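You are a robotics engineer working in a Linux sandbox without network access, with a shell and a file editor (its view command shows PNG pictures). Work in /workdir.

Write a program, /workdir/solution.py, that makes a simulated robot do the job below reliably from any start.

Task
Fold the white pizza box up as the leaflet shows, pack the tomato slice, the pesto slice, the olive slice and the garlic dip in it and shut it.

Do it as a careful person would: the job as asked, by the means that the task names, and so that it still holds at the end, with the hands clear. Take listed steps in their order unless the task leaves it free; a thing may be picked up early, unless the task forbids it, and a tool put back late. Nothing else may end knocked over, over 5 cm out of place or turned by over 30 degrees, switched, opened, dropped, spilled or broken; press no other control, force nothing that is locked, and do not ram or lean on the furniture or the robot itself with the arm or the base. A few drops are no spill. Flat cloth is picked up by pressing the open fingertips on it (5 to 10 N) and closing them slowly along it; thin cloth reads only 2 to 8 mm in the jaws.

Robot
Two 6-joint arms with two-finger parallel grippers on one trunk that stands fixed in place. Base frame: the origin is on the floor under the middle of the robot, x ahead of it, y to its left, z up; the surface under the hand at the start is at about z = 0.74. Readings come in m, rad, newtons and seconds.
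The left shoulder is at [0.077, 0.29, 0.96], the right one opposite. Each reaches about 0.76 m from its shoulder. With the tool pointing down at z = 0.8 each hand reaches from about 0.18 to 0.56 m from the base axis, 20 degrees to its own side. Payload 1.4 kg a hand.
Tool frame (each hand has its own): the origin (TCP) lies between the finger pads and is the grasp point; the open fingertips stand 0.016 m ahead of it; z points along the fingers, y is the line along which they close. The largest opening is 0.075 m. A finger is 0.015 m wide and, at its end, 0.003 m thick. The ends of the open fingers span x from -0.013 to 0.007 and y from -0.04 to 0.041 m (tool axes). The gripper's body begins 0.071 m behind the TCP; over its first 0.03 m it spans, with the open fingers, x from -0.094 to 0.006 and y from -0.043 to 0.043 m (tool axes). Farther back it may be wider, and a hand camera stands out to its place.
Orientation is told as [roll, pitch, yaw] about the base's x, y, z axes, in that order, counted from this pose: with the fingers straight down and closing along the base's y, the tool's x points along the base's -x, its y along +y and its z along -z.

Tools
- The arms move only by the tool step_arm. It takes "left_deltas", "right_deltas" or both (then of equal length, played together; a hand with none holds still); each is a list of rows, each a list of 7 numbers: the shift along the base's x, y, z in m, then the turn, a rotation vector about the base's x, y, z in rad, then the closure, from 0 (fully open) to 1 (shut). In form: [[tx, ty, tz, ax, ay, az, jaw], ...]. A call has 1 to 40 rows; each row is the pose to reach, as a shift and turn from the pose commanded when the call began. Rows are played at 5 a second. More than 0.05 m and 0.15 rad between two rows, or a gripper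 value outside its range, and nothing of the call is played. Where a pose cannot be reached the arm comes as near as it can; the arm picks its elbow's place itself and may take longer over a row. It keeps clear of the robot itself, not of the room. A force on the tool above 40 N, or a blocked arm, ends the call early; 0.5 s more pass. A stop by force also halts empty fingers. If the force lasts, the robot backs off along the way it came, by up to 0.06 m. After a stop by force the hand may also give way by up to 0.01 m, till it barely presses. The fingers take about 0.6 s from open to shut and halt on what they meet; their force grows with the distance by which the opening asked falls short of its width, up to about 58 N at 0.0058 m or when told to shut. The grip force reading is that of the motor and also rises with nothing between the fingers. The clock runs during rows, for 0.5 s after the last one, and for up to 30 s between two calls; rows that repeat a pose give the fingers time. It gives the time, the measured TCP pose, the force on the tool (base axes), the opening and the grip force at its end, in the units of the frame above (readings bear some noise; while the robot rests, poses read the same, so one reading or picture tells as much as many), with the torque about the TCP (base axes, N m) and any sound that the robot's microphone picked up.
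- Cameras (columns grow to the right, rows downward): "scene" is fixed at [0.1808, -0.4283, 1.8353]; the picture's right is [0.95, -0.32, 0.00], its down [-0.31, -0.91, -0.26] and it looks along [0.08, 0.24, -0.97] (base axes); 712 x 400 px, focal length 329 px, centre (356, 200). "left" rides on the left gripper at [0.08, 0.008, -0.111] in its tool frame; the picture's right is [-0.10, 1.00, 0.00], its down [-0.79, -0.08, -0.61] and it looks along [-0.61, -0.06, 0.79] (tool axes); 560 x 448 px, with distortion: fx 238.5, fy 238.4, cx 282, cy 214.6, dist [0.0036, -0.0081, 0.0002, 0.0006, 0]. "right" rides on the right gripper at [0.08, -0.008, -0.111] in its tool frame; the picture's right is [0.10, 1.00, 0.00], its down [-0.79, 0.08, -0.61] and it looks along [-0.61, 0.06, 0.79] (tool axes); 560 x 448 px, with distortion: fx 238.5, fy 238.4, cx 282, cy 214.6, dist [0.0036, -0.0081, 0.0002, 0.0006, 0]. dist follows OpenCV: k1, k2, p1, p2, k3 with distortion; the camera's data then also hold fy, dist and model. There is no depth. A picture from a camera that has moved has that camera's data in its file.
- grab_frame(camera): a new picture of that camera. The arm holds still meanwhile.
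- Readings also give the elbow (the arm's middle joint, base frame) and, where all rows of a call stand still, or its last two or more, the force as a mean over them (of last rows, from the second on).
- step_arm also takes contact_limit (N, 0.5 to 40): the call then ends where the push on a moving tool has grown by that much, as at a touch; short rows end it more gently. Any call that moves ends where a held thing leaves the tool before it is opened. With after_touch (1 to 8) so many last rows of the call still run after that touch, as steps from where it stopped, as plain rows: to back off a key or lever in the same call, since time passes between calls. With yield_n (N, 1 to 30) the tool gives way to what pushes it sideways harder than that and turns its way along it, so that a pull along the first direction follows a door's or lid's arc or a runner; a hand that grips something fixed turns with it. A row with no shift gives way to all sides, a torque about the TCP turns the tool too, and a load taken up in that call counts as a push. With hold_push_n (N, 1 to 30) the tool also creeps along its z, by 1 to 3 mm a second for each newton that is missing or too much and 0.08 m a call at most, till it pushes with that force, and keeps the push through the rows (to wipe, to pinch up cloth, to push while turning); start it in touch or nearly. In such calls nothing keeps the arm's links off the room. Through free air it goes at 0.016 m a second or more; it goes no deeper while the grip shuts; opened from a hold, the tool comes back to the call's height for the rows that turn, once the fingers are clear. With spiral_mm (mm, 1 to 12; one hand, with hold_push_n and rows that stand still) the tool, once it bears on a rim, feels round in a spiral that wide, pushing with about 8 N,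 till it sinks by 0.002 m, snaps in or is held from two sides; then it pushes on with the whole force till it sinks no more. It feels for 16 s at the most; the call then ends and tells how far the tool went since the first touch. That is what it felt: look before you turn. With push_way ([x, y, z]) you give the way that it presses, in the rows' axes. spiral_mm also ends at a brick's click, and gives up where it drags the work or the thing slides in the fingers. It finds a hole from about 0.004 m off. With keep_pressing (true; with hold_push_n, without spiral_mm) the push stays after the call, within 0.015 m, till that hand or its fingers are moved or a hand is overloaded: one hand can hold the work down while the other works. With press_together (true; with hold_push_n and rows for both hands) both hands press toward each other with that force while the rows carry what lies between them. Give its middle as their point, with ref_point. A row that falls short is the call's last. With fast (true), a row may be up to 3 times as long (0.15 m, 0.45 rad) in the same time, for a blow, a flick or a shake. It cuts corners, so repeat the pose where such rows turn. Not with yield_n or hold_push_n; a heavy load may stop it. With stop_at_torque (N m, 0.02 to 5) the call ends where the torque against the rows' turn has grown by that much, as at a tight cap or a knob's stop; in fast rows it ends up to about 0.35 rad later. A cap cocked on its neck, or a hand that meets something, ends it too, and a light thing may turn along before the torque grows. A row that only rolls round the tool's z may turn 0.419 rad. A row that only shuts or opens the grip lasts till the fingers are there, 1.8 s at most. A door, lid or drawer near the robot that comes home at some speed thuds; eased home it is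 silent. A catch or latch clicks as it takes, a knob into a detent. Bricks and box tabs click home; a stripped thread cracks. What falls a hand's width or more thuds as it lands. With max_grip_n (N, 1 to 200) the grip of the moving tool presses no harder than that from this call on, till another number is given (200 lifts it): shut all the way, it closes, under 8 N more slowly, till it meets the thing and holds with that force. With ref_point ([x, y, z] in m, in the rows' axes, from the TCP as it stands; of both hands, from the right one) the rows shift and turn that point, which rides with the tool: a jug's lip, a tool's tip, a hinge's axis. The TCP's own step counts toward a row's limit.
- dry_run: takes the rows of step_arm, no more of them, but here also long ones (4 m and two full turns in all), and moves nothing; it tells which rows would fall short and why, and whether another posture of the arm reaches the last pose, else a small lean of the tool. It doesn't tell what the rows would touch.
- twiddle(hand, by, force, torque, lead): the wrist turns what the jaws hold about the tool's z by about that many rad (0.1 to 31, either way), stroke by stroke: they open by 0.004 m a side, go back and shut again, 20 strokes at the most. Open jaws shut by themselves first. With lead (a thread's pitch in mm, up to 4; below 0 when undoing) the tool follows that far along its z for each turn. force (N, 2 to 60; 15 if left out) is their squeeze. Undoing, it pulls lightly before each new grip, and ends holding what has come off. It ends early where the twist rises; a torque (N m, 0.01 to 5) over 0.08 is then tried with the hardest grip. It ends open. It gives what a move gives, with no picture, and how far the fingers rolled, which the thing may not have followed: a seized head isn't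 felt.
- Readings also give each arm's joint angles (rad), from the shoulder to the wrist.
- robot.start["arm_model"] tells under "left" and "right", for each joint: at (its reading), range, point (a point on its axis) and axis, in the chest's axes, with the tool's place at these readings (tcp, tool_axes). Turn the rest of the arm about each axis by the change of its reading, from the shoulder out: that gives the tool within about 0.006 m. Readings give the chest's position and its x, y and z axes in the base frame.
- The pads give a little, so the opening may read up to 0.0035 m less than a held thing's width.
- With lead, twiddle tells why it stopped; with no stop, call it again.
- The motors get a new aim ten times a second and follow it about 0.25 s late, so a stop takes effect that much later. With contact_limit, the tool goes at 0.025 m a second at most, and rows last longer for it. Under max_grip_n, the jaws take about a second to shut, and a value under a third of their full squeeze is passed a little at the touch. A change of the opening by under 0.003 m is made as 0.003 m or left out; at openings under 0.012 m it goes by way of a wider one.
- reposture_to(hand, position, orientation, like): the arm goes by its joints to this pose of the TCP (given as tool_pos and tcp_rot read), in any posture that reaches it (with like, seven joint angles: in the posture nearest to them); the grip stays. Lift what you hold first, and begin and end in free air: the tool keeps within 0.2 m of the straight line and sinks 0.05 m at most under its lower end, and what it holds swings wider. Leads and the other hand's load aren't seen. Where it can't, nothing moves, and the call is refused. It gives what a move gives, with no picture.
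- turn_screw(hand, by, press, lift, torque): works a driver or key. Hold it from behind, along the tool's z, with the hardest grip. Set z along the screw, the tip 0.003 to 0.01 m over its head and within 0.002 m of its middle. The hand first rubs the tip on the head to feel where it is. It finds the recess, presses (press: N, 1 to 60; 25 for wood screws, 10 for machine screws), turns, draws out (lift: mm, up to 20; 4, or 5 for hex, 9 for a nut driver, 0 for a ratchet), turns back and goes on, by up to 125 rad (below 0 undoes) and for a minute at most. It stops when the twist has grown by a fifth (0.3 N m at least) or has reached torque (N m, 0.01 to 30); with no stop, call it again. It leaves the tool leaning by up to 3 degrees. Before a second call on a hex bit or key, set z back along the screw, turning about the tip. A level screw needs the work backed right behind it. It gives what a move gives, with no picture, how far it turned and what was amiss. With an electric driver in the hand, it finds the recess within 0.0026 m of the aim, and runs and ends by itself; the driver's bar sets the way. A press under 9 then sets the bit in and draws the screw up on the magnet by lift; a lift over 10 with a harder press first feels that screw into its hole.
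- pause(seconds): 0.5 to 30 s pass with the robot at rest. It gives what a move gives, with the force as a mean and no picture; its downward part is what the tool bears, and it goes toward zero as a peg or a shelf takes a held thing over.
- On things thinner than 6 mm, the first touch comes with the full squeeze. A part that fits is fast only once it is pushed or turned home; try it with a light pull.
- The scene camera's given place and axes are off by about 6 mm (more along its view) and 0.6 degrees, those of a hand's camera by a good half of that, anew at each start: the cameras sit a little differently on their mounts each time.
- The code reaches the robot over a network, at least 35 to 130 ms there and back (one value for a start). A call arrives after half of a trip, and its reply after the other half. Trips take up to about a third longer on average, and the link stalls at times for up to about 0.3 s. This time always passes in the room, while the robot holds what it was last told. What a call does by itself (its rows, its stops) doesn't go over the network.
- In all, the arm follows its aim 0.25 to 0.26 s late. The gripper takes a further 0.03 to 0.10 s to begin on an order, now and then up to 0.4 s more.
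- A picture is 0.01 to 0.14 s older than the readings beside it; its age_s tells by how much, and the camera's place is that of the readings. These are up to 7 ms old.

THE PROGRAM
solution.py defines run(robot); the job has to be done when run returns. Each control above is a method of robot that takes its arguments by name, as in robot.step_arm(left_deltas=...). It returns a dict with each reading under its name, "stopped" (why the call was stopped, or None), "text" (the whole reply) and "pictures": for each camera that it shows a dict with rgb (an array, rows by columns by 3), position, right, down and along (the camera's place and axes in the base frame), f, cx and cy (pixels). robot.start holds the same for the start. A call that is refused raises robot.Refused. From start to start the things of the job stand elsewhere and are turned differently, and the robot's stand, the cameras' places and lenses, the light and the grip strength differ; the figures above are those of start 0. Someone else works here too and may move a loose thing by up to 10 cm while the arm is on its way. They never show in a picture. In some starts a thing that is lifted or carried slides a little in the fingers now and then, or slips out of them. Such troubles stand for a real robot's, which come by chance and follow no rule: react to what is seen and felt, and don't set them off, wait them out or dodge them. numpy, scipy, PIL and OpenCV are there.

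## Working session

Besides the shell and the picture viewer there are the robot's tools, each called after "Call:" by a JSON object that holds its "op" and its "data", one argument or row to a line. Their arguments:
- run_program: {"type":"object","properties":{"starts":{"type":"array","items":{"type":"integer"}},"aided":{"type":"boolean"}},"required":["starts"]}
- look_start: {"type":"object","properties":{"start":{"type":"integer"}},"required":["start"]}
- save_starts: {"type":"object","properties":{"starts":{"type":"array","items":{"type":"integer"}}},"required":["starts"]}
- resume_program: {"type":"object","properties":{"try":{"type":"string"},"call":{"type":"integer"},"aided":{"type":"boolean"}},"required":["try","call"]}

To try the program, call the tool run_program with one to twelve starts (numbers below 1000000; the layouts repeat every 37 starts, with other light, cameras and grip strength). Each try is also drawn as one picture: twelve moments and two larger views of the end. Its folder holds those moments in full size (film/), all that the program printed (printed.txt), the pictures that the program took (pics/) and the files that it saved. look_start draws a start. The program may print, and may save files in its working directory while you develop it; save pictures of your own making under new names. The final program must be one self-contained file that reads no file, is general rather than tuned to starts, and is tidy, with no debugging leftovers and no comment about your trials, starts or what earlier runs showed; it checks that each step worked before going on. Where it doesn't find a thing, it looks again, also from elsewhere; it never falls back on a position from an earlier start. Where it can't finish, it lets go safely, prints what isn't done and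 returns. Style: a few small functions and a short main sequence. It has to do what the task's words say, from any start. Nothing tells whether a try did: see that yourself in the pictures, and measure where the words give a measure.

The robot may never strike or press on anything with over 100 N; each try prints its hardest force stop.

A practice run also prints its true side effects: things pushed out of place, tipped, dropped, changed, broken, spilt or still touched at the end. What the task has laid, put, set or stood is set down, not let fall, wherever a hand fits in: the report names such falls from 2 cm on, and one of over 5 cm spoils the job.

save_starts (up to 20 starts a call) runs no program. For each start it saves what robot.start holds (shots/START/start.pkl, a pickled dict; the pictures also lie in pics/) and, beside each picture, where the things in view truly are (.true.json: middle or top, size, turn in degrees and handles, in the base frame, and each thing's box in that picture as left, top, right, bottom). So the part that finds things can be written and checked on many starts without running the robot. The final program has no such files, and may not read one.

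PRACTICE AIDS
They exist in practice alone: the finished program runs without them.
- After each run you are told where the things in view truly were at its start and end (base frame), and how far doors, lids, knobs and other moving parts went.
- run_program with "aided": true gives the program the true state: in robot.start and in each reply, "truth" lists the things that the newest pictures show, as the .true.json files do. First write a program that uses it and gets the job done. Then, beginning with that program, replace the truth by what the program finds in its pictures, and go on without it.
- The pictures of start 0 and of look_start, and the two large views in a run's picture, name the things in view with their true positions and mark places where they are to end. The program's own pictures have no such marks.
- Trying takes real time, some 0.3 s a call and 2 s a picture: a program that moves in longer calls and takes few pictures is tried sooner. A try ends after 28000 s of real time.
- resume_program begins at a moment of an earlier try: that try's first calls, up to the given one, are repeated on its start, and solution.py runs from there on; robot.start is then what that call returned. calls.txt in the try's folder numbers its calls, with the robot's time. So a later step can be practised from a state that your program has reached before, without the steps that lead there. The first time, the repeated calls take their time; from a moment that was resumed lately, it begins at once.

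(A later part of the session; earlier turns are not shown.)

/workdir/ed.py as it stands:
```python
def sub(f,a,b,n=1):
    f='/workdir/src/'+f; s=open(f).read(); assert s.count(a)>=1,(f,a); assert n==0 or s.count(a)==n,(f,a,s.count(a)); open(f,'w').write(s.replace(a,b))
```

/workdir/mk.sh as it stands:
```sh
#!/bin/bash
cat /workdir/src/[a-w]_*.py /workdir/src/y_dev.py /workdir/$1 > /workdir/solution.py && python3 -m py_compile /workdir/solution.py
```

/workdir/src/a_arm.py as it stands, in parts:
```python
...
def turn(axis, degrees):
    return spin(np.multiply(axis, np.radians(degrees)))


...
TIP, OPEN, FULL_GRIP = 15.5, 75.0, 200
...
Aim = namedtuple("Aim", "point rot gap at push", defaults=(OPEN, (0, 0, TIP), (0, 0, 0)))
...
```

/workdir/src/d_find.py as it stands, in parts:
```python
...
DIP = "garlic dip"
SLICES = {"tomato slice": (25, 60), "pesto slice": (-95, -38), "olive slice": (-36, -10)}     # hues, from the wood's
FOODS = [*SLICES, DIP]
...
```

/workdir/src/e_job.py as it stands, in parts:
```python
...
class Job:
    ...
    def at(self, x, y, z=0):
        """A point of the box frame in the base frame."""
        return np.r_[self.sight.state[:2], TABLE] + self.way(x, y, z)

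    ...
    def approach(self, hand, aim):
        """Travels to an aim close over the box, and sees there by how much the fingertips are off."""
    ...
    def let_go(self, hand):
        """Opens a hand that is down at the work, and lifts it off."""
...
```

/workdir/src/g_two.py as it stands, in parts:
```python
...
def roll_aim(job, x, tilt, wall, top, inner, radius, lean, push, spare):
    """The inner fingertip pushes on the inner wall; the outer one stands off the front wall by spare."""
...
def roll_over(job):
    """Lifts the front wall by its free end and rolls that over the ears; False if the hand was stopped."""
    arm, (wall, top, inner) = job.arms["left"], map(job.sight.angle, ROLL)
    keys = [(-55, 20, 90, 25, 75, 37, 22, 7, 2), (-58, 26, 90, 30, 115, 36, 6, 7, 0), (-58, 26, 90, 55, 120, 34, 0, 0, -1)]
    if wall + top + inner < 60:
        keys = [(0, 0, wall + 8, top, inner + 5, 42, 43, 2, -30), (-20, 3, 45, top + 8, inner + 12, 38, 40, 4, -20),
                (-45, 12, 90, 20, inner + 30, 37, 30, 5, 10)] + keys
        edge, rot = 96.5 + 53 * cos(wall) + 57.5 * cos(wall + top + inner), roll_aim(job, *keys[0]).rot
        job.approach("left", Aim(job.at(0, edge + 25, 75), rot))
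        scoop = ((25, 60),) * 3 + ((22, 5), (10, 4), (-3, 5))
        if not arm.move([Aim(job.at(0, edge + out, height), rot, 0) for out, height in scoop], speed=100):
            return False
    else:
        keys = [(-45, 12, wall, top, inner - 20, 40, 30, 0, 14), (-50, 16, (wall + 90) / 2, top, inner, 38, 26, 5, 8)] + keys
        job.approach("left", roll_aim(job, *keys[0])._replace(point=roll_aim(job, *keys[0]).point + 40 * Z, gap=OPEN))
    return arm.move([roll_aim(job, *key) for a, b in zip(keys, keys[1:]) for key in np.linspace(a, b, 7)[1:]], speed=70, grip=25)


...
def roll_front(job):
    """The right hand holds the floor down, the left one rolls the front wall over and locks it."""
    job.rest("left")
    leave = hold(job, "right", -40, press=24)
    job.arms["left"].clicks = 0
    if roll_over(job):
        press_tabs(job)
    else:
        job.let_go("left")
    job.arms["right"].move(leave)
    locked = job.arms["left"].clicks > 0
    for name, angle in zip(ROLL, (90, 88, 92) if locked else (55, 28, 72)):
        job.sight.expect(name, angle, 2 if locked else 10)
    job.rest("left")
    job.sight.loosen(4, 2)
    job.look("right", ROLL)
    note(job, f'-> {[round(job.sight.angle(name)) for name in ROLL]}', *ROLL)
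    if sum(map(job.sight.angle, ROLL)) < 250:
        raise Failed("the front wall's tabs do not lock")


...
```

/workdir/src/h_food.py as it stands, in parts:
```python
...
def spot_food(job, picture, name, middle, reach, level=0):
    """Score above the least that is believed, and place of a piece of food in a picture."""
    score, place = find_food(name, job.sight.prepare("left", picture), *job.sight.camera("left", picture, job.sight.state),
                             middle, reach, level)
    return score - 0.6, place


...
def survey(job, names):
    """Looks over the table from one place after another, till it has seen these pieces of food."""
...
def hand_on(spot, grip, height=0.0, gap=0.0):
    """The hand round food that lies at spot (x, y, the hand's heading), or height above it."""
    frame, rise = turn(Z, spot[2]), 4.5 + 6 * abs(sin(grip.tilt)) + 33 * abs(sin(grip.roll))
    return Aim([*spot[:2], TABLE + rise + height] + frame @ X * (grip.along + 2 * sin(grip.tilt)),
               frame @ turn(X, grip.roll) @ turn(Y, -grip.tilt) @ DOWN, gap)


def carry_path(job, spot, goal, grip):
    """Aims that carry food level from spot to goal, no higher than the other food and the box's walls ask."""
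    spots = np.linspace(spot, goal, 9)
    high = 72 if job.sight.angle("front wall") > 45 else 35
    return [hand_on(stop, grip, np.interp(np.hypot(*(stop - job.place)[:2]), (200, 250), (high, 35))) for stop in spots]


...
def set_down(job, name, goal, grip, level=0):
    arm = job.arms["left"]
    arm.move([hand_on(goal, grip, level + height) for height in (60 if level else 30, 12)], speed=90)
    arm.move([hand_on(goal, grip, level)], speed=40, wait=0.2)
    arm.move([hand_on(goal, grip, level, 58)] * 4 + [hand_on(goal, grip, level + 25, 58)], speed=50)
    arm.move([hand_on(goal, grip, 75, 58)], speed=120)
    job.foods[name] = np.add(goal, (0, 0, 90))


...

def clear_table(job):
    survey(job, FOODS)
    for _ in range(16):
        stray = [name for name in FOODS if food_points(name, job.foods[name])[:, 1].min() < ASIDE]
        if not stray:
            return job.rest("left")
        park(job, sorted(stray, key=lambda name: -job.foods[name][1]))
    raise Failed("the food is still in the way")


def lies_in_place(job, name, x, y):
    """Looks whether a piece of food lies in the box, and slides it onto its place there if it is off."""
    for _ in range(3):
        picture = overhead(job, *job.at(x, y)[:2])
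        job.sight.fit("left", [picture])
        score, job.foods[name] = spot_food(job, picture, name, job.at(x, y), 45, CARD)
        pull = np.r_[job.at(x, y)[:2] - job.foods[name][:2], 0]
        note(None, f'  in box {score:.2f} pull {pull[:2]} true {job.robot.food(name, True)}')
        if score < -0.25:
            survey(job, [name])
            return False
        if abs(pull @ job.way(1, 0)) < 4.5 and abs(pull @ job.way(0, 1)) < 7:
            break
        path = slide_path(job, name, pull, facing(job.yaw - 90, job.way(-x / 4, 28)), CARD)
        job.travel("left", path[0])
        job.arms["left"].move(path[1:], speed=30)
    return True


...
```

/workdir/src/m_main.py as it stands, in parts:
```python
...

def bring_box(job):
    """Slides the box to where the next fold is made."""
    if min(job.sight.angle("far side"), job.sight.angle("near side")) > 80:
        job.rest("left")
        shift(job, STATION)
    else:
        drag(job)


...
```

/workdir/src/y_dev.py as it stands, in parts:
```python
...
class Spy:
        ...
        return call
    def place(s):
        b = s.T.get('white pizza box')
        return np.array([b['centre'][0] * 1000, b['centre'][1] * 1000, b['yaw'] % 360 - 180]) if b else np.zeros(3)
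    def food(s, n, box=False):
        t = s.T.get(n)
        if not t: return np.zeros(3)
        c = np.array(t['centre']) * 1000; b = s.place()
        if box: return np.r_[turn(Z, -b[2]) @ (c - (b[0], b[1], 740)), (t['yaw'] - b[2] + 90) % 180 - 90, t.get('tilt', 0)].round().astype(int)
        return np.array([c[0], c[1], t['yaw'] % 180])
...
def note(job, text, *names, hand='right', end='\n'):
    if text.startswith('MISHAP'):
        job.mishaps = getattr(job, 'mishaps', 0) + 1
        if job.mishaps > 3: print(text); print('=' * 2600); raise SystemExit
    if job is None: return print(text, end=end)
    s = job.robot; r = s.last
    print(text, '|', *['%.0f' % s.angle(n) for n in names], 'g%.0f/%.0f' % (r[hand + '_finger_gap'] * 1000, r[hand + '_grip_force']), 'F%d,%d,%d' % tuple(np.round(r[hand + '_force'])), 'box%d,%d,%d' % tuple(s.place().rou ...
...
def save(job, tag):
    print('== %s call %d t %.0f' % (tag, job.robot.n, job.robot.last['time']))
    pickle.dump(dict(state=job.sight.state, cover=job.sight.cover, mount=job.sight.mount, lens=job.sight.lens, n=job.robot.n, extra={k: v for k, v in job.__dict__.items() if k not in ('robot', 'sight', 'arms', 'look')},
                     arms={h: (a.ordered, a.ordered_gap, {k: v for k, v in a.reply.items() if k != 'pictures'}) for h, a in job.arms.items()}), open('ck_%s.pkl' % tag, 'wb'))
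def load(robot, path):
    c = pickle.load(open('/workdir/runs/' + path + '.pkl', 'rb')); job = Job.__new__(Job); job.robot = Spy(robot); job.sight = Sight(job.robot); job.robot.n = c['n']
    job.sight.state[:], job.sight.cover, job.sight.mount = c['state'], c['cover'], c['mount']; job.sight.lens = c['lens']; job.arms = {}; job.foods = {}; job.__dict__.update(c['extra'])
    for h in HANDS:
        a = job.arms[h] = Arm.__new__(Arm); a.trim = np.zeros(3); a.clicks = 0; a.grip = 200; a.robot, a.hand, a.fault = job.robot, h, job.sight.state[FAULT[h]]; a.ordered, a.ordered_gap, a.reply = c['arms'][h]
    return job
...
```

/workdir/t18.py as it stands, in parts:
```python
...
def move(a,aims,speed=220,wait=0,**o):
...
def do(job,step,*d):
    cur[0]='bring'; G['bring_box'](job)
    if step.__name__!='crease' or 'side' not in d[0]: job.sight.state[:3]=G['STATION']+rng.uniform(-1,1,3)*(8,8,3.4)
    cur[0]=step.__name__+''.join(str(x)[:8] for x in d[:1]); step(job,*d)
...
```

View /workdir/v/m.png

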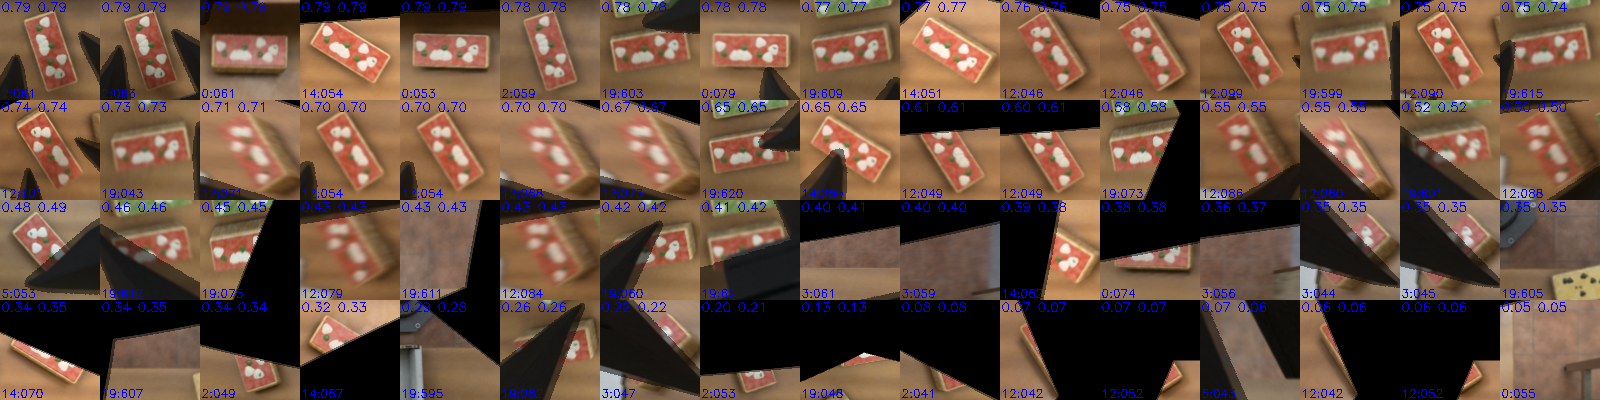

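```bash
cd /workdir; sed -i 's/"tomato slice": (25, 60)/"tomato slice": (23, 60)/' src/d_find.py; python3 - <<'E'
from ed import sub
sub('h_food.py','return score - 0.6, place','return score - 0.58, place')
sub('h_food.py','''    arm.move([hand_on(goal, grip, 75, 58)], speed=120)
''','''    arm.move([carry_path(job, goal, goal, grip)[0]._replace(gap=58)], speed=120)
''')
sub('h_food.py','''        pull = np.r_[job.at(x, y)[:2] - job.foods[name][:2], 0]
        note(None, f'  in box {score:.2f} pull {pull[:2]} true {job.robot.food(name, True)}')
        if score < -0.25:
            survey(job, [name])
            return False
''','''        if score < -0.05:
            job.foods[name] = job.at(x, y)
            survey(job, [name])
        pull = np.r_[job.at(x, y)[:2] - job.foods[name][:2], 0]
        note(None, f'  in box {score:.2f} pull {(pull @ turn(Z, job.yaw))[:2]} true {job.robot.food(name, True)}')
        if abs((job.foods[name] - job.place) @ turn(Z, job.yaw)[:, :2] * (1, 1) - 0).max() > 1e9:
            return False
''')
sub('h_food.py','''        if abs((job.foods[name] - job.place) @ turn(Z, job.yaw)[:, :2] * (1, 1) - 0).max() > 1e9:
''','''        if np.hypot(*(job.foods[name] - job.place)[:2]) > 110:
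''')
sub('g_two.py','''        keys = [(-45, 12, wall, top, inner - 20, 40, 30, 0, 14), (-50, 16, (wall + 90) / 2, top, inner, 38, 26, 5, 8)] + keys
        job.approach("left", roll_aim(job, *keys[0])._replace(point=roll_aim(job, *keys[0]).point + 40 * Z, gap=OPEN))
    return''','''        keys = [(-45, 12, 90, 20, 50, 37, 38, 0, 3)] + keys
        scoop = [Aim(job.at(-45, y, z), roll_aim(job, *keys[0]).rot, at=(-3, OPEN / 2 + 1.5, TIP))
                 for y, z in ((158, 75), (152, 20), (125, 22), (102, 27))]
        job.approach("left", scoop[0])
    if not arm.move(scoop, speed=100):
        return False
    return''')
sub('g_two.py','''        scoop = ((25, 60),) * 3 + ((22, 5), (10, 4), (-3, 5))
        if not arm.move([Aim(job.at(0, edge + out, height), rot, 0) for out, height in scoop], speed=100):
            return False
''','''        scoop = [Aim(job.at(0, edge + out, z), rot, 0) for out, z in ((25, 60),) * 3 + ((22, 5), (10, 4), (-3, 5))]
''')
sub('g_two.py','''    if roll_over(job):
''','''    force, job.forced = job.robot.pick(4) == 0 and not hasattr(job, 'forced'), 1  # dev
    if force and roll_over(job): job.let_go("left"); print('FORCED', end=' ')  # dev
    elif roll_over(job):
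''')
sub('y_dev.py','''    def place(s):''','''    def pick(s, n): return int(abs(s.start['left_tool_pos'][0]) * 1e4 + 0.5) % n
    def place(s):''')
sub('m_main.py','''            bring_box(job)
            step''','''            if step is not clear_table:
                bring_box(job)
            step''')
sub('m_main.py','''        clear_table(job)
        save(job, 'clear')
''','''        do(job, clear_table)
''')
E
cat t18.py | head -60; for s in 0 1 2 3 4 5 6 7 8 9 10 11 12 13 14 15 16 17 18 19; do python3 -c "
import pickle;r=pickle.load(open('shots/$s/start.pkl','rb'));print($s,int(abs(r['left_tool_pos'][0])*1e4+.5)%4,end='; ')"; done
```

```text
import t7,t15,sys,time,traceback
from t7 import *
from scipy.spatial.transform import Rotation
np.set_printoptions(precision=0,suppress=True,linewidth=170)
import importlib
src=''.join(open(f).read() for f in sorted(glob.glob('src/[a-w]_*.py')))
import re
src=re.sub(r'(?m)^(\s*)note\(.*$',r'\1pass',src)
G={}; exec(src,G)
c=pickle.load(open('runs/063_start8/ck_packed.pkl','rb'))
rng=np.random.default_rng(int(sys.argv[2]) if len(sys.argv)>2 else 0)
stats={}
def put(k,v):
    d=stats.setdefault(cur[0],{})
    if v<d.get(k,1e9):
        d[k]=v; f=sys._getframe(1); L=f.f_locals; a=L['a']; job=a.job
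        why[cur[0],k]='%s<%s:%d box %s tip %s q %s'%(f.f_back.f_code.co_name,f.f_back.f_back.f_code.co_name,f.f_back.f_lineno,job.place,turn(Z,-job.yaw)@(L['aim'].point-job.at(0,0)),np.degrees(L['q']))
why={}
cur=['']
def setpose(a,q,gap):
    pos,rot,_,_=links(a.hand,q); a.reply={a.hand+'_tool_pos':pos/1000,a.hand+'_tcp_rot':Rotation.from_matrix(rot@DOWN.T).as_euler('xyz'),a.hand+'_finger_gap':gap/1000}
def move(a,aims,speed=220,wait=0,**o):
    job=a.job; b=job.arms[other(a.hand)]; cb,rb=arm_balls(b.hand,joints(b.hand,*read_pose(b.reply,b.hand))[0],b.gap)
    for aim in aims:
        q,m,read=a.order_for(aim); m=min(m,a.margin([aim])); put('m'+a.hand[0],m*100)
        if m<0: raise G['Failed']('reach %s %s %.2f'%(a.hand,aim.point,m))
        poses=a.poses_to(a.ordered,q,220); a.ordered=poses[-1]; a.ordered_gap=aim.gap
        for p in poses[:-1:2]:
            qq,mm=joints(a.hand,*p); put('path'+a.hand[0],mm*100); ca,ra=arm_balls(a.hand,qq,aim.gap); put('apart',(cdist(ca,cb)-ra[:,None]-rb).min())
            pts=p[0]+hand_points(aim.gap)@p[1].T; put('plate',np.maximum(pts[:,0]-180,815-pts[:,2]).min())
        ca,ra=arm_balls(a.hand,read,aim.gap); put('apart',(cdist(ca,cb)-ra[:,None]-rb).min())
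        setpose(a,read,45 if aim.gap==0 and ('pack' in cur[0] or 'clear' in cur[0]) and a.hand=='left' else max(aim.gap,2))
    if o.get('grip')==13 and a.hand=='left': a.clicks=2
    return True
G['Arm'].move=move
def fit(s,name,p,slack=1.2):
    s.cover[3:18,3:18]=np.eye(15); return True
G['Job'].approach=lambda s,h,a:s.travel(h,a); G['Sight'].fit=fit; G['Job'].grab=lambda s,c:None
def spot_food(job,p,name,middle,reach,level=0): return 0.2,np.array(job.foods.get(name,job.true[name]),float)
G['spot_food']=spot_food
_sp=G['slide_path']
def slide_path(job,name,pull,rot,level=0): job.last=name,pull; return _sp(job,name,pull,rot,level)
G['slide_path']=slide_path
_di=G['draw_in']
def draw_in(job,name): _di(job,name); job.foods[name]=job.foods[name]+job.last[1]*.9
G['draw_in']=draw_in
def do(job,step,*d):
    cur[0]='bring'; G['bring_box'](job)
    if step.__name__!='crease' or 'side' not in d[0]: job.sight.state[:3]=G['STATION']+rng.uniform(-1,1,3)*(8,8,3.4)
    cur[0]=step.__name__+''.join(str(x)[:8] for x in d[:1]); step(job,*d)
G['do']=do; G['save']=lambda *a:None; G['calibrate']=lambda job:cur.__setitem__(0,'clear')
if len(sys.argv)>3: G['STATION']=np.array(eval(sys.argv[3]),float)
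for s,place,foods in t15.layouts():
    if s not in eval(sys.argv[1]): continue
    job=G['Job'].__new__(G['Job']); job.sight=G['Sight'](None); job.sight.mount,job.sight.lens=c['mount'],c['lens']; job.arms={}; job.foods={}; job.true=foods; job.sight.state[:3]=place
    for h in HANDS:
        a=job.arms[h]=G['Arm'].__new__(G['Arm']); a.hand,a.fault,a.trim,a.job,a.clicks=h,job.sight.state[FAULT[h]],np.zeros(3),job,0
        job.sight.state[FAULT[h]][:9]+=rng.normal(size=9)*np.r_[[.012]*3,[.025]*3,[.008]*3]
        q=a.order_for(Aim(REST[h],facing(0)))[0]; setpose(a,q,75); a.ordered=links(h,q)[:2]; a.ordered_gap=75
    J=G['Job']; G['Job']=lambda r:job; t0=time.time()
0 3; 1 3; 2 1; 3 0; 4 2; 5 0; 6 2; 7 0; 8 0; 9 3; 10 3; 11 1; 12 1; 13 1; 14 0; 15 2; 16 2; 17 3; 18 1; 19 0; 
```

```bash
cd /workdir; python3 - <<'E'
from ed import sub
sub('g_two.py','''    force, job.forced = job.robot.pick(4) == 0 and not hasattr(job, 'forced'), 1  # dev
    if force and roll_over(job): job.let_go("left"); print('FORCED', end=' ')  # dev
    elif roll_over(job):
''','''    if roll_over(job):
''')
E
cat > x3.py <<'E'
_press = press_tabs
def press_tabs(job):
    if job.robot.pick(4) == 0 and not hasattr(job, 'forced'):
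        job.forced = 1; print('FORCED', end=' '); return job.let_go('left')
    _press(job)
_run = run
def run(robot):
    _run(Spy(robot)); print('=' * 2600)
E
sed -i "s/if o.get('grip')==13 and a.hand=='left': a.clicks=2/if o.get('grip')==10 and a.hand=='left': a.clicks=2/" t18.py; ./mk.sh x3.py; timeout 200 python3 t18.py '(0,2)' 1 | cut -c1-250 | tail -30
```

```text
0 shut_lid 19s; 2 shut_lid 16s; 
fold_front_earnear apart 23 fold_ear<fold_front_ear:1128 box [389. -97.   1.] tip [-56.  64.  35.] q [-46.  35. 109.  15. -20.  37.]
fold_front_earnear ml 6 travel<<lambda>:841 box [382. -97.   5.] tip [-120.  129.   81.] q [-51.   9. 132.  15. -18.  30.]
shut_lid apart 33 travel<rest:841 box [ 382. -100.    3.] tip [-70. 434. 200.] q [  6.   1. 109.  72.  -1.   5.]
```

Call:
{"op": "run_program", "data": {
  "starts": [0,1,2,3,4,6,9,10,11,14,15,17],
  "aided": true
}}

```text
start 0: the program crashed; ended at 0 s after 0 calls; force stops 0; side effects: none; picture: runs/071_start0/film.png
truly, at the start (base frame, m): white pizza box middle [0.356, -0.254, 0.741], turned 155.0 degrees; tomato slice middle [0.229, 0.033, 0.749], turned -2.0 degrees; white pizza box inside top [0.355, -0.255, 0.743], turned 155.0 degrees; pesto slice middle [0.22, 0.25, 0.749], turned 89.0 degrees; olive slice middle [0.483, 0.071, 0.749], turned -144.0 degrees; garlic dip middle [0.345, 0.232, 0.751], turned -24.0 degrees; white pizza box right front ear middle [0.3, -0.093, 0.741], turned to -0.0 degrees (shut 90.0, open 0.0); white pizza box right side middle [0.249, -0.205, 0.741], turned to 0.0 degrees (shut 90.0, open 0.0); white pizza box front wall middle [0.407, -0.142, 0.741], turned to -0.0 degrees (shut 90.0, open 0.0); white pizza box wall top middle [0.42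, -0.115, 0.741], turned to -0.0 degrees (shut 90.0, open 0.0); white pizza box inner wall middle [0.432, -0.088, 0.741], turned to -0.0 degrees (shut 90.0, open 0.0); white pizza box right back ear middle [0.197, -0.316, 0.741], turned to 0.0 degrees (shut 90.0, open 0.0); white pizza box back wall middle [0.304, -0.366, 0.741], turned to -0.0 degrees (shut 90.0, open 0.0); white pizza box left front ear middle [0.514, -0.192, 0.741], turned to -0.0 degrees (shut 90.0, open 0.0); white pizza box left side middle [0.463, -0.303, 0.741], turned to 0.0 degrees (shut 90.0, open 0.0); white pizza box left back ear middle [0.412, -0.415, 0.741], turned to 0.0 degrees (shut 90.0, open 0.0)
truly, at the end (base frame, m): white pizza box middle [0.356, -0.254, 0.741], turned 155.0 degrees; tomato slice middle [0.229, 0.033, 0.749], turned -2.0 degrees; white pizza box inside top [0.355, -0.255, 0.743], turned 155.0 degrees; pesto slice middle [0.22, 0.25, 0.749], turned 89.0 degrees; olive slice middle [0.483, 0.071, 0.749], turned -144.0 degrees; garlic dip middle [0.345, 0.232, 0.751], turned -24.0 degrees; white pizza box right front ear middle [0.3, -0.093, 0.741], turned to -0.0 degrees (shut 90.0, open 0.0); white pizza box right side middle [0.249, -0.205, 0.741], turned to 0.0 degrees (shut 90.0, open 0.0); white pizza box front wall middle [0.407, -0.142, 0.741], turned to -0.0 degrees (shut 90.0, open 0.0); white pizza box wall top middle [0.42, -0.115, 0.741], turned to -0.0 degrees (shut 90.0, open 0.0); white pizza box inner wall middle [0.432, -0.088, 0.741], turned to -0.0 degrees (shut 90.0, open 0.0); white pizza box right back ear middle [0.197, -0.316, 0.741], turned to 0.0 degrees (shut 90.0, open 0.0); white pizza box back wall middle [0.304, -0.366, 0.741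], turned to -0.0 degrees (shut 90.0, open 0.0); white pizza box left front ear middle [0.514, -0.192, 0.741], turned to -0.0 degrees (shut 90.0, open 0.0); white pizza box left side middle [0.463, -0.303, 0.741], turned to 0.0 degrees (shut 90.0, open 0.0); white pizza box left back ear middle [0.412, -0.415, 0.741], turned to 0.0 degrees (shut 90.0, open 0.0)
truly, parts that move: white pizza box right front ear turns from 90 (shut) to 0 (open) degrees: -0 at the start, -0 to -0 on the way, -0 at the end; white pizza box right side turns from 90 (shut) to 0 (open) degrees: 0 at the start, 0 to 0 on the way, 0 at the end; white pizza box front wall turns from 90 (shut) to 0 (open) degrees: -0 at the start, -0 to -0 on the way, -0 at the end; white pizza box wall top turns from 90 (shut) to 0 (open) degrees: -0 at the start, -0 to -0 on the way, -0 at the end; white pizza box inner wall turns from 90 (shut) to 0 (open) degrees: -0 at the start, -0 to -0 on the way, -0 at the end; white pizza box right back ear turns from 90 (shut) to 0 (open) degrees: 0 at the start, 0 to 0 on the way, 0 at the end; white pizza box back wall turns from 90 (shut) to 0 (open) degrees: -0 at the start, -0 to -0 on the way, -0 at the end; white pizza box left front ear turns from 90 (shut) to 0 (open) degrees: -0 at the start, -0 to -0 on the way, -0 at the end
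Traceback (most recent call last):
  File "solution.py", line 1637, in run
    _run(Spy(robot)); print('=' * 2600)
    ~~~~^^^^^^^^^^^^
  File "solution.py", line 1629, in run
    _run(Spy(robot)); print('=' * 2600)
    ~~~~^^^^^^^^^^^^
  File "solution.py", line 1629, in run
    _run(Spy(robot)); print('=' * 2600)
    ~~~~^^^^^^^^^^^^
  File "solution.py", line 1629, in run
    _run(Spy(robot)); print('=' * 2600)
    ~~~~^^^^^^^^^^^^
  File "solution.py", line 1577, in __init__
    def __init__(s, robot): s.r, s.start, s.Refused, s.T, s.n, s.last = robot, robot.start, robot.Refused, {}, 0, robot.start; s.upd(robot.start)
                                                                                                                               ~~~~~^^^^^^^^^^^^^
RecursionError: maximum recursion depth exceeded

start 1: the program crashed; ended at 0 s after 0 calls; force stops 0; side effects: none; picture: runs/071_start1/film.png
truly, at the start (base frame, m): white pizza box middle [0.375, -0.07, 0.741], turned 166.0 degrees; tomato slice middle [0.257, 0.181, 0.749], turned 94.0 degrees; white pizza box inside top [0.375, -0.072, 0.743], turned 166.0 degrees; pesto slice middle [0.425, 0.394, 0.749], turned -91.0 degrees; olive slice middle [0.442, 0.195, 0.749], turned 54.0 degrees; garlic dip middle [0.54, 0.325, 0.751], turned 80.0 degrees; white pizza box right side middle [0.261, -0.041, 0.741], turned to 0.0 degrees (shut 90.0, open 0.0); white pizza box right front ear middle [0.291, 0.078, 0.741], turned to -0.0 degrees (shut 90.0, open 0.0); white pizza box front wall middle [0.406, 0.05, 0.741], turned to -0.0 degrees (shut 90.0, open 0.0); white pizza box wall top middle [0.413, 0.079, 0.741], turned to -0.0 degrees (shut 90.0, open 0.0); white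 pizza box right back ear middle [0.231, -0.16, 0.741], turned to 0.0 degrees (shut 90.0, open 0.0); white pizza box inner wall middle [0.42, 0.107, 0.741], turned to -0.0 degrees (shut 90.0, open 0.0); white pizza box back wall middle [0.345, -0.19, 0.741], turned to -0.0 degrees (shut 90.0, open 0.0); white pizza box left side middle [0.49, -0.099, 0.741], turned to 0.0 degrees (shut 90.0, open 0.0); white pizza box left front ear middle [0.52, 0.02, 0.741], turned to -0.0 degrees (shut 90.0, open 0.0); white pizza box right lid wing middle [0.211, -0.281, 0.741], turned to 0.0 degrees (shut 90.0, open 0.0)
truly, at the end (base frame, m): white pizza box middle [0.375, -0.07, 0.741], turned 166.0 degrees; tomato slice middle [0.257, 0.181, 0.749], turned 94.0 degrees; white pizza box inside top [0.375, -0.072, 0.743], turned 166.0 degrees; pesto slice middle [0.425, 0.394, 0.749], turned -91.0 degrees; olive slice middle [0.442, 0.195, 0.749], turned 54.0 degrees; garlic dip middle [0.54, 0.325, 0.751], turned 80.0 degrees; white pizza box right side middle [0.261, -0.041, 0.741], turned to 0.0 degrees (shut 90.0, open 0.0); white pizza box right front ear middle [0.291, 0.078, 0.741], turned to -0.0 degrees (shut 90.0, open 0.0); white pizza box front wall middle [0.406, 0.05, 0.741], turned to -0.0 degrees (shut 90.0, open 0.0); white pizza box wall top middle [0.413, 0.079, 0.741], turned to -0.0 degrees (shut 90.0, open 0.0); white pizza box right back ear middle [0.231, -0.16, 0.741], turned to 0.0 degrees (shut 90.0, open 0.0); white pizza box inner wall middle [0.42, 0.107, 0.741], turned to -0.0 degrees (shut 90.0, open 0.0); white pizza box back wall middle [0.345, -0.19, 0.741], turned to -0.0 degrees (shut 90.0, open 0.0); white pizza box left side middle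 [0.49, -0.099, 0.741], turned to 0.0 degrees (shut 90.0, open 0.0); white pizza box left front ear middle [0.52, 0.02, 0.741], turned to -0.0 degrees (shut 90.0, open 0.0); white pizza box right lid wing middle [0.211, -0.281, 0.741], turned to 0.0 degrees (shut 90.0, open 0.0)
truly, parts that move: white pizza box right side turns from 90 (shut) to 0 (open) degrees: 0 at the start, 0 to 0 on the way, 0 at the end; white pizza box right front ear turns from 90 (shut) to 0 (open) degrees: -0 at the start, -0 to -0 on the way, -0 at the end; white pizza box front wall turns from 90 (shut) to 0 (open) degrees: -0 at the start, -0 to -0 on the way, -0 at the end; white pizza box wall top turns from 90 (shut) to 0 (open) degrees: -0 at the start, -0 to -0 on the way, -0 at the end; white pizza box right back ear turns from 90 (shut) to 0 (open) degrees: 0 at the start, 0 to 0 on the way, 0 at the end; white pizza box inner wall turns from 90 (shut) to 0 (open) degrees: -0 at the start, -0 to -0 on the way, -0 at the end; white pizza box back wall turns from 90 (shut) to 0 (open) degrees: -0 at the start, -0 to -0 on the way, -0 at the end; white pizza box left side turns from 90 (shut) to 0 (open) degrees: 0 at the start, 0 to 0 on the way, 0 at the end
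Traceback (most recent call last):
  File "solution.py", line 1637, in run
    _run(Spy(robot)); print('=' * 2600)
    ~~~~^^^^^^^^^^^^
  File "solution.py", line 1629, in run
    _run(Spy(robot)); print('=' * 2600)
    ~~~~^^^^^^^^^^^^
  File "solution.py", line 1629, in run
    _run(Spy(robot)); print('=' * 2600)
    ~~~~^^^^^^^^^^^^
  File "solution.py", line 1629, in run
    _run(Spy(robot)); print('=' * 2600)
    ~~~~^^^^^^^^^^^^
  File "solution.py", line 1577, in __init__
    def __init__(s, robot): s.r, s.start, s.Refused, s.T, s.n, s.last = robot, robot.start, robot.Refused, {}, 0, robot.start; s.upd(robot.start)
                                                                                                                               ~~~~~^^^^^^^^^^^^^
RecursionError: maximum recursion depth exceeded

start 2: the program crashed; ended at 0 s after 0 calls; force stops 0; side effects: none; picture: runs/071_start2/film.png
truly, at the start (base frame, m): white pizza box middle [0.484, -0.202, 0.741], turned -170.0 degrees; tomato slice middle [0.285, 0.128, 0.749], turned -71.0 degrees; white pizza box inside top [0.484, -0.203, 0.743], turned -170.0 degrees; pesto slice middle [0.27, 0.331, 0.749], turned -4.0 degrees; olive slice middle [0.465, 0.114, 0.749], turned -107.0 degrees; garlic dip middle [0.409, 0.288, 0.751], turned -3.0 degrees; white pizza box right front ear middle [0.347, -0.101, 0.741], turned to -0.0 degrees (shut 90.0, open 0.0); white pizza box right side middle [0.368, -0.222, 0.741], turned to 0.0 degrees (shut 90.0, open 0.0); white pizza box front wall middle [0.464, -0.08, 0.741], turned to -0.0 degrees (shut 90.0, open 0.0); white pizza box wall top middle [0.459, -0.051, 0.741], turned to -0.0 degrees (shut 90.0, open 0.0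); white pizza box inner wall middle [0.454, -0.022, 0.741], turned to -0.0 degrees (shut 90.0, open 0.0); white pizza box right back ear middle [0.388, -0.342, 0.741], turned to 0.0 degrees (shut 90.0, open 0.0); white pizza box left front ear middle [0.58, -0.061, 0.741], turned to -0.0 degrees (shut 90.0, open 0.0); white pizza box back wall middle [0.505, -0.323, 0.741], turned to -0.0 degrees (shut 90.0, open 0.0); white pizza box left side middle [0.601, -0.182, 0.741], turned to 0.0 degrees (shut 90.0, open 0.0); white pizza box left back ear middle [0.621, -0.303, 0.741], turned to 0.0 degrees (shut 90.0, open 0.0)
truly, at the end (base frame, m): white pizza box middle [0.484, -0.202, 0.741], turned -170.0 degrees; tomato slice middle [0.285, 0.128, 0.749], turned -71.0 degrees; white pizza box inside top [0.484, -0.203, 0.743], turned -170.0 degrees; pesto slice middle [0.27, 0.331, 0.749], turned -4.0 degrees; olive slice middle [0.465, 0.114, 0.749], turned -107.0 degrees; garlic dip middle [0.409, 0.288, 0.751], turned -3.0 degrees; white pizza box right front ear middle [0.347, -0.101, 0.741], turned to -0.0 degrees (shut 90.0, open 0.0); white pizza box right side middle [0.368, -0.222, 0.741], turned to 0.0 degrees (shut 90.0, open 0.0); white pizza box front wall middle [0.464, -0.08, 0.741], turned to -0.0 degrees (shut 90.0, open 0.0); white pizza box wall top middle [0.459, -0.051, 0.741], turned to -0.0 degrees (shut 90.0, open 0.0); white pizza box inner wall middle [0.454, -0.022, 0.741], turned to -0.0 degrees (shut 90.0, open 0.0); white pizza box right back ear middle [0.388, -0.342, 0.741], turned to 0.0 degrees (shut 90.0, open 0.0); white pizza box left front ear middle [0.58, -0.061, 0.741], turned to -0.0 degrees (shut 90.0, open 0.0); white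 pizza box back wall middle [0.505, -0.323, 0.741], turned to -0.0 degrees (shut 90.0, open 0.0); white pizza box left side middle [0.601, -0.182, 0.741], turned to 0.0 degrees (shut 90.0, open 0.0); white pizza box left back ear middle [0.621, -0.303, 0.741], turned to 0.0 degrees (shut 90.0, open 0.0)
truly, parts that move: white pizza box right front ear turns from 90 (shut) to 0 (open) degrees: -0 at the start, -0 to -0 on the way, -0 at the end; white pizza box right side turns from 90 (shut) to 0 (open) degrees: 0 at the start, 0 to 0 on the way, 0 at the end; white pizza box front wall turns from 90 (shut) to 0 (open) degrees: -0 at the start, -0 to -0 on the way, -0 at the end; white pizza box wall top turns from 90 (shut) to 0 (open) degrees: -0 at the start, -0 to -0 on the way, -0 at the end; white pizza box inner wall turns from 90 (shut) to 0 (open) degrees: -0 at the start, -0 to -0 on the way, -0 at the end; white pizza box right back ear turns from 90 (shut) to 0 (open) degrees: 0 at the start, 0 to 0 on the way, 0 at the end; white pizza box left front ear turns from 90 (shut) to 0 (open) degrees: -0 at the start, -0 to -0 on the way, -0 at the end; white pizza box back wall turns from 90 (shut) to 0 (open) degrees: -0 at the start, -0 to -0 on the way, -0 at the end
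Traceback (most recent call last):
  File "solution.py", line 1637, in run
    _run(Spy(robot)); print('=' * 2600)
    ~~~~^^^^^^^^^^^^
  File "solution.py", line 1629, in run
    _run(Spy(robot)); print('=' * 2600)
    ~~~~^^^^^^^^^^^^
  File "solution.py", line 1629, in run
    _run(Spy(robot)); print('=' * 2600)
    ~~~~^^^^^^^^^^^^
  File "solution.py", line 1629, in run
    _run(Spy(robot)); print('=' * 2600)
    ~~~~^^^^^^^^^^^^
  File "solution.py", line 1577, in __init__
    def __init__(s, robot): s.r, s.start, s.Refused, s.T, s.n, s.last = robot, robot.start, robot.Refused, {}, 0, robot.start; s.upd(robot.start)
                                                                                                                               ~~~~~^^^^^^^^^^^^^
RecursionError: maximum recursion depth exceeded

start 3: the program crashed; ended at 0 s after 0 calls; force stops 0; side effects: none; picture: runs/071_start3/film.png
truly, at the start (base frame, m): white pizza box middle [0.371, -0.167, 0.741], turned 173.0 degrees; tomato slice middle [0.384, 0.117, 0.749], turned 44.0 degrees; white pizza box inside top [0.371, -0.169, 0.743], turned 173.0 degrees; pesto slice middle [0.499, 0.233, 0.749], turned 179.0 degrees; olive slice middle [0.355, 0.332, 0.749], turned -27.0 degrees; garlic dip middle [0.623, 0.24, 0.751], turned -133.0 degrees; white pizza box right front ear middle [0.268, -0.032, 0.741], turned to -0.0 degrees (shut 90.0, open 0.0); white pizza box right side middle [0.254, -0.153, 0.741], turned to -0.0 degrees (shut 90.0, open 0.0); white pizza box front wall middle [0.386, -0.045, 0.741], turned to -0.0 degrees (shut 90.0, open 0.0); white pizza box wall top middle [0.389, -0.015, 0.741], turned to -0.0 degrees (shut 90.0, open 0.0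); white pizza box inner wall middle [0.393, 0.014, 0.741], turned to -0.0 degrees (shut 90.0, open 0.0); white pizza box right back ear middle [0.24, -0.275, 0.741], turned to 0.0 degrees (shut 90.0, open 0.0); white pizza box left front ear middle [0.503, -0.06, 0.741], turned to -0.0 degrees (shut 90.0, open 0.0); white pizza box back wall middle [0.357, -0.29, 0.741], turned to -0.0 degrees (shut 90.0, open 0.0); white pizza box left side middle [0.489, -0.181, 0.741], turned to 0.0 degrees (shut 90.0, open 0.0); white pizza box left back ear middle [0.474, -0.303, 0.741], turned to 0.0 degrees (shut 90.0, open 0.0)
truly, at the end (base frame, m): white pizza box middle [0.371, -0.167, 0.741], turned 173.0 degrees; tomato slice middle [0.384, 0.117, 0.749], turned 44.0 degrees; white pizza box inside top [0.371, -0.169, 0.743], turned 173.0 degrees; pesto slice middle [0.499, 0.233, 0.749], turned 179.0 degrees; olive slice middle [0.355, 0.332, 0.749], turned -27.0 degrees; garlic dip middle [0.623, 0.24, 0.751], turned -133.0 degrees; white pizza box right front ear middle [0.268, -0.032, 0.741], turned to -0.0 degrees (shut 90.0, open 0.0); white pizza box right side middle [0.254, -0.153, 0.741], turned to -0.0 degrees (shut 90.0, open 0.0); white pizza box front wall middle [0.386, -0.045, 0.741], turned to -0.0 degrees (shut 90.0, open 0.0); white pizza box wall top middle [0.389, -0.015, 0.741], turned to -0.0 degrees (shut 90.0, open 0.0); white pizza box inner wall middle [0.393, 0.014, 0.741], turned to -0.0 degrees (shut 90.0, open 0.0); white pizza box right back ear middle [0.24, -0.275, 0.741], turned to 0.0 degrees (shut 90.0, open 0.0); white pizza box left front ear middle [0.503, -0.06, 0.741], turned to -0.0 degrees (shut 90.0, open 0.0); white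 pizza box back wall middle [0.357, -0.29, 0.741], turned to -0.0 degrees (shut 90.0, open 0.0); white pizza box left side middle [0.489, -0.181, 0.741], turned to 0.0 degrees (shut 90.0, open 0.0); white pizza box left back ear middle [0.474, -0.303, 0.741], turned to 0.0 degrees (shut 90.0, open 0.0)
truly, parts that move: white pizza box right front ear turns from 90 (shut) to 0 (open) degrees: -0 at the start, -0 to -0 on the way, -0 at the end; white pizza box right side turns from 90 (shut) to 0 (open) degrees: -0 at the start, -0 to -0 on the way, -0 at the end; white pizza box front wall turns from 90 (shut) to 0 (open) degrees: -0 at the start, -0 to -0 on the way, -0 at the end; white pizza box wall top turns from 90 (shut) to 0 (open) degrees: -0 at the start, -0 to -0 on the way, -0 at the end; white pizza box inner wall turns from 90 (shut) to 0 (open) degrees: -0 at the start, -0 to -0 on the way, -0 at the end; white pizza box right back ear turns from 90 (shut) to 0 (open) degrees: 0 at the start, 0 to 0 on the way, 0 at the end; white pizza box left front ear turns from 90 (shut) to 0 (open) degrees: -0 at the start, -0 to -0 on the way, -0 at the end; white pizza box back wall turns from 90 (shut) to 0 (open) degrees: -0 at the start, -0 to -0 on the way, -0 at the end
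Traceback (most recent call last):
  File "solution.py", line 1637, in run
    _run(Spy(robot)); print('=' * 2600)
    ~~~~^^^^^^^^^^^^
  File "solution.py", line 1629, in run
    _run(Spy(robot)); print('=' * 2600)
    ~~~~^^^^^^^^^^^^
  File "solution.py", line 1629, in run
    _run(Spy(robot)); print('=' * 2600)
    ~~~~^^^^^^^^^^^^
  File "solution.py", line 1629, in run
    _run(Spy(robot)); print('=' * 2600)
    ~~~~^^^^^^^^^^^^
  File "solution.py", line 1577, in __init__
    def __init__(s, robot): s.r, s.start, s.Refused, s.T, s.n, s.last = robot, robot.start, robot.Refused, {}, 0, robot.start; s.upd(robot.start)
                                                                                                                               ~~~~~^^^^^^^^^^^^^
RecursionError: maximum recursion depth exceeded

start 4: the program crashed; ended at 0 s after 0 calls; force stops 0; side effects: none; picture: runs/071_start4/film.png
truly, at the start (base frame, m): white pizza box middle [0.393, -0.185, 0.741], turned -149.0 degrees; tomato slice middle [0.492, 0.042, 0.749], turned -101.0 degrees; white pizza box inside top [0.394, -0.187, 0.743], turned -149.0 degrees; pesto slice middle [0.406, 0.303, 0.749], turned -42.0 degrees; olive slice middle [0.609, 0.149, 0.749], turned -101.0 degrees; garlic dip middle [0.36, 0.176, 0.751], turned 168.0 degrees; white pizza box front wall middle [0.33, -0.079, 0.741], turned to -0.0 degrees (shut 90.0, open 0.0); white pizza box wall top middle [0.315, -0.054, 0.741], turned to -0.0 degrees (shut 90.0, open 0.0); white pizza box right front ear middle [0.229, -0.14, 0.741], turned to -0.0 degrees (shut 90.0, open 0.0); white pizza box inner wall middle [0.3, -0.028, 0.741], turned to 0.0 degrees (shut 90.0, open 0.0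); white pizza box right side middle [0.291, -0.246, 0.741], turned to 0.0 degrees (shut 90.0, open 0.0); white pizza box left front ear middle [0.432, -0.02, 0.741], turned to -0.0 degrees (shut 90.0, open 0.0); white pizza box left side middle [0.495, -0.125, 0.741], turned to 0.0 degrees (shut 90.0, open 0.0); white pizza box back wall middle [0.456, -0.292, 0.741], turned to -0.0 degrees (shut 90.0, open 0.0); white pizza box right back ear middle [0.354, -0.351, 0.741], turned to 0.0 degrees (shut 90.0, open 0.0); white pizza box left back ear middle [0.557, -0.231, 0.741], turned to 0.0 degrees (shut 90.0, open 0.0)
truly, at the end (base frame, m): white pizza box middle [0.393, -0.185, 0.741], turned -149.0 degrees; tomato slice middle [0.492, 0.042, 0.749], turned -101.0 degrees; white pizza box inside top [0.394, -0.187, 0.743], turned -149.0 degrees; pesto slice middle [0.406, 0.303, 0.749], turned -42.0 degrees; olive slice middle [0.609, 0.149, 0.749], turned -101.0 degrees; garlic dip middle [0.36, 0.176, 0.751], turned 168.0 degrees; white pizza box front wall middle [0.33, -0.079, 0.741], turned to -0.0 degrees (shut 90.0, open 0.0); white pizza box wall top middle [0.315, -0.054, 0.741], turned to -0.0 degrees (shut 90.0, open 0.0); white pizza box right front ear middle [0.229, -0.14, 0.741], turned to -0.0 degrees (shut 90.0, open 0.0); white pizza box inner wall middle [0.3, -0.028, 0.741], turned to 0.0 degrees (shut 90.0, open 0.0); white pizza box right side middle [0.291, -0.246, 0.741], turned to 0.0 degrees (shut 90.0, open 0.0); white pizza box left front ear middle [0.432, -0.02, 0.741], turned to -0.0 degrees (shut 90.0, open 0.0); white pizza box left side middle [0.495, -0.125, 0.741], turned to 0.0 degrees (shut 90.0, open 0.0); white pizza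 box back wall middle [0.456, -0.292, 0.741], turned to -0.0 degrees (shut 90.0, open 0.0); white pizza box right back ear middle [0.354, -0.351, 0.741], turned to 0.0 degrees (shut 90.0, open 0.0); white pizza box left back ear middle [0.557, -0.231, 0.741], turned to 0.0 degrees (shut 90.0, open 0.0)
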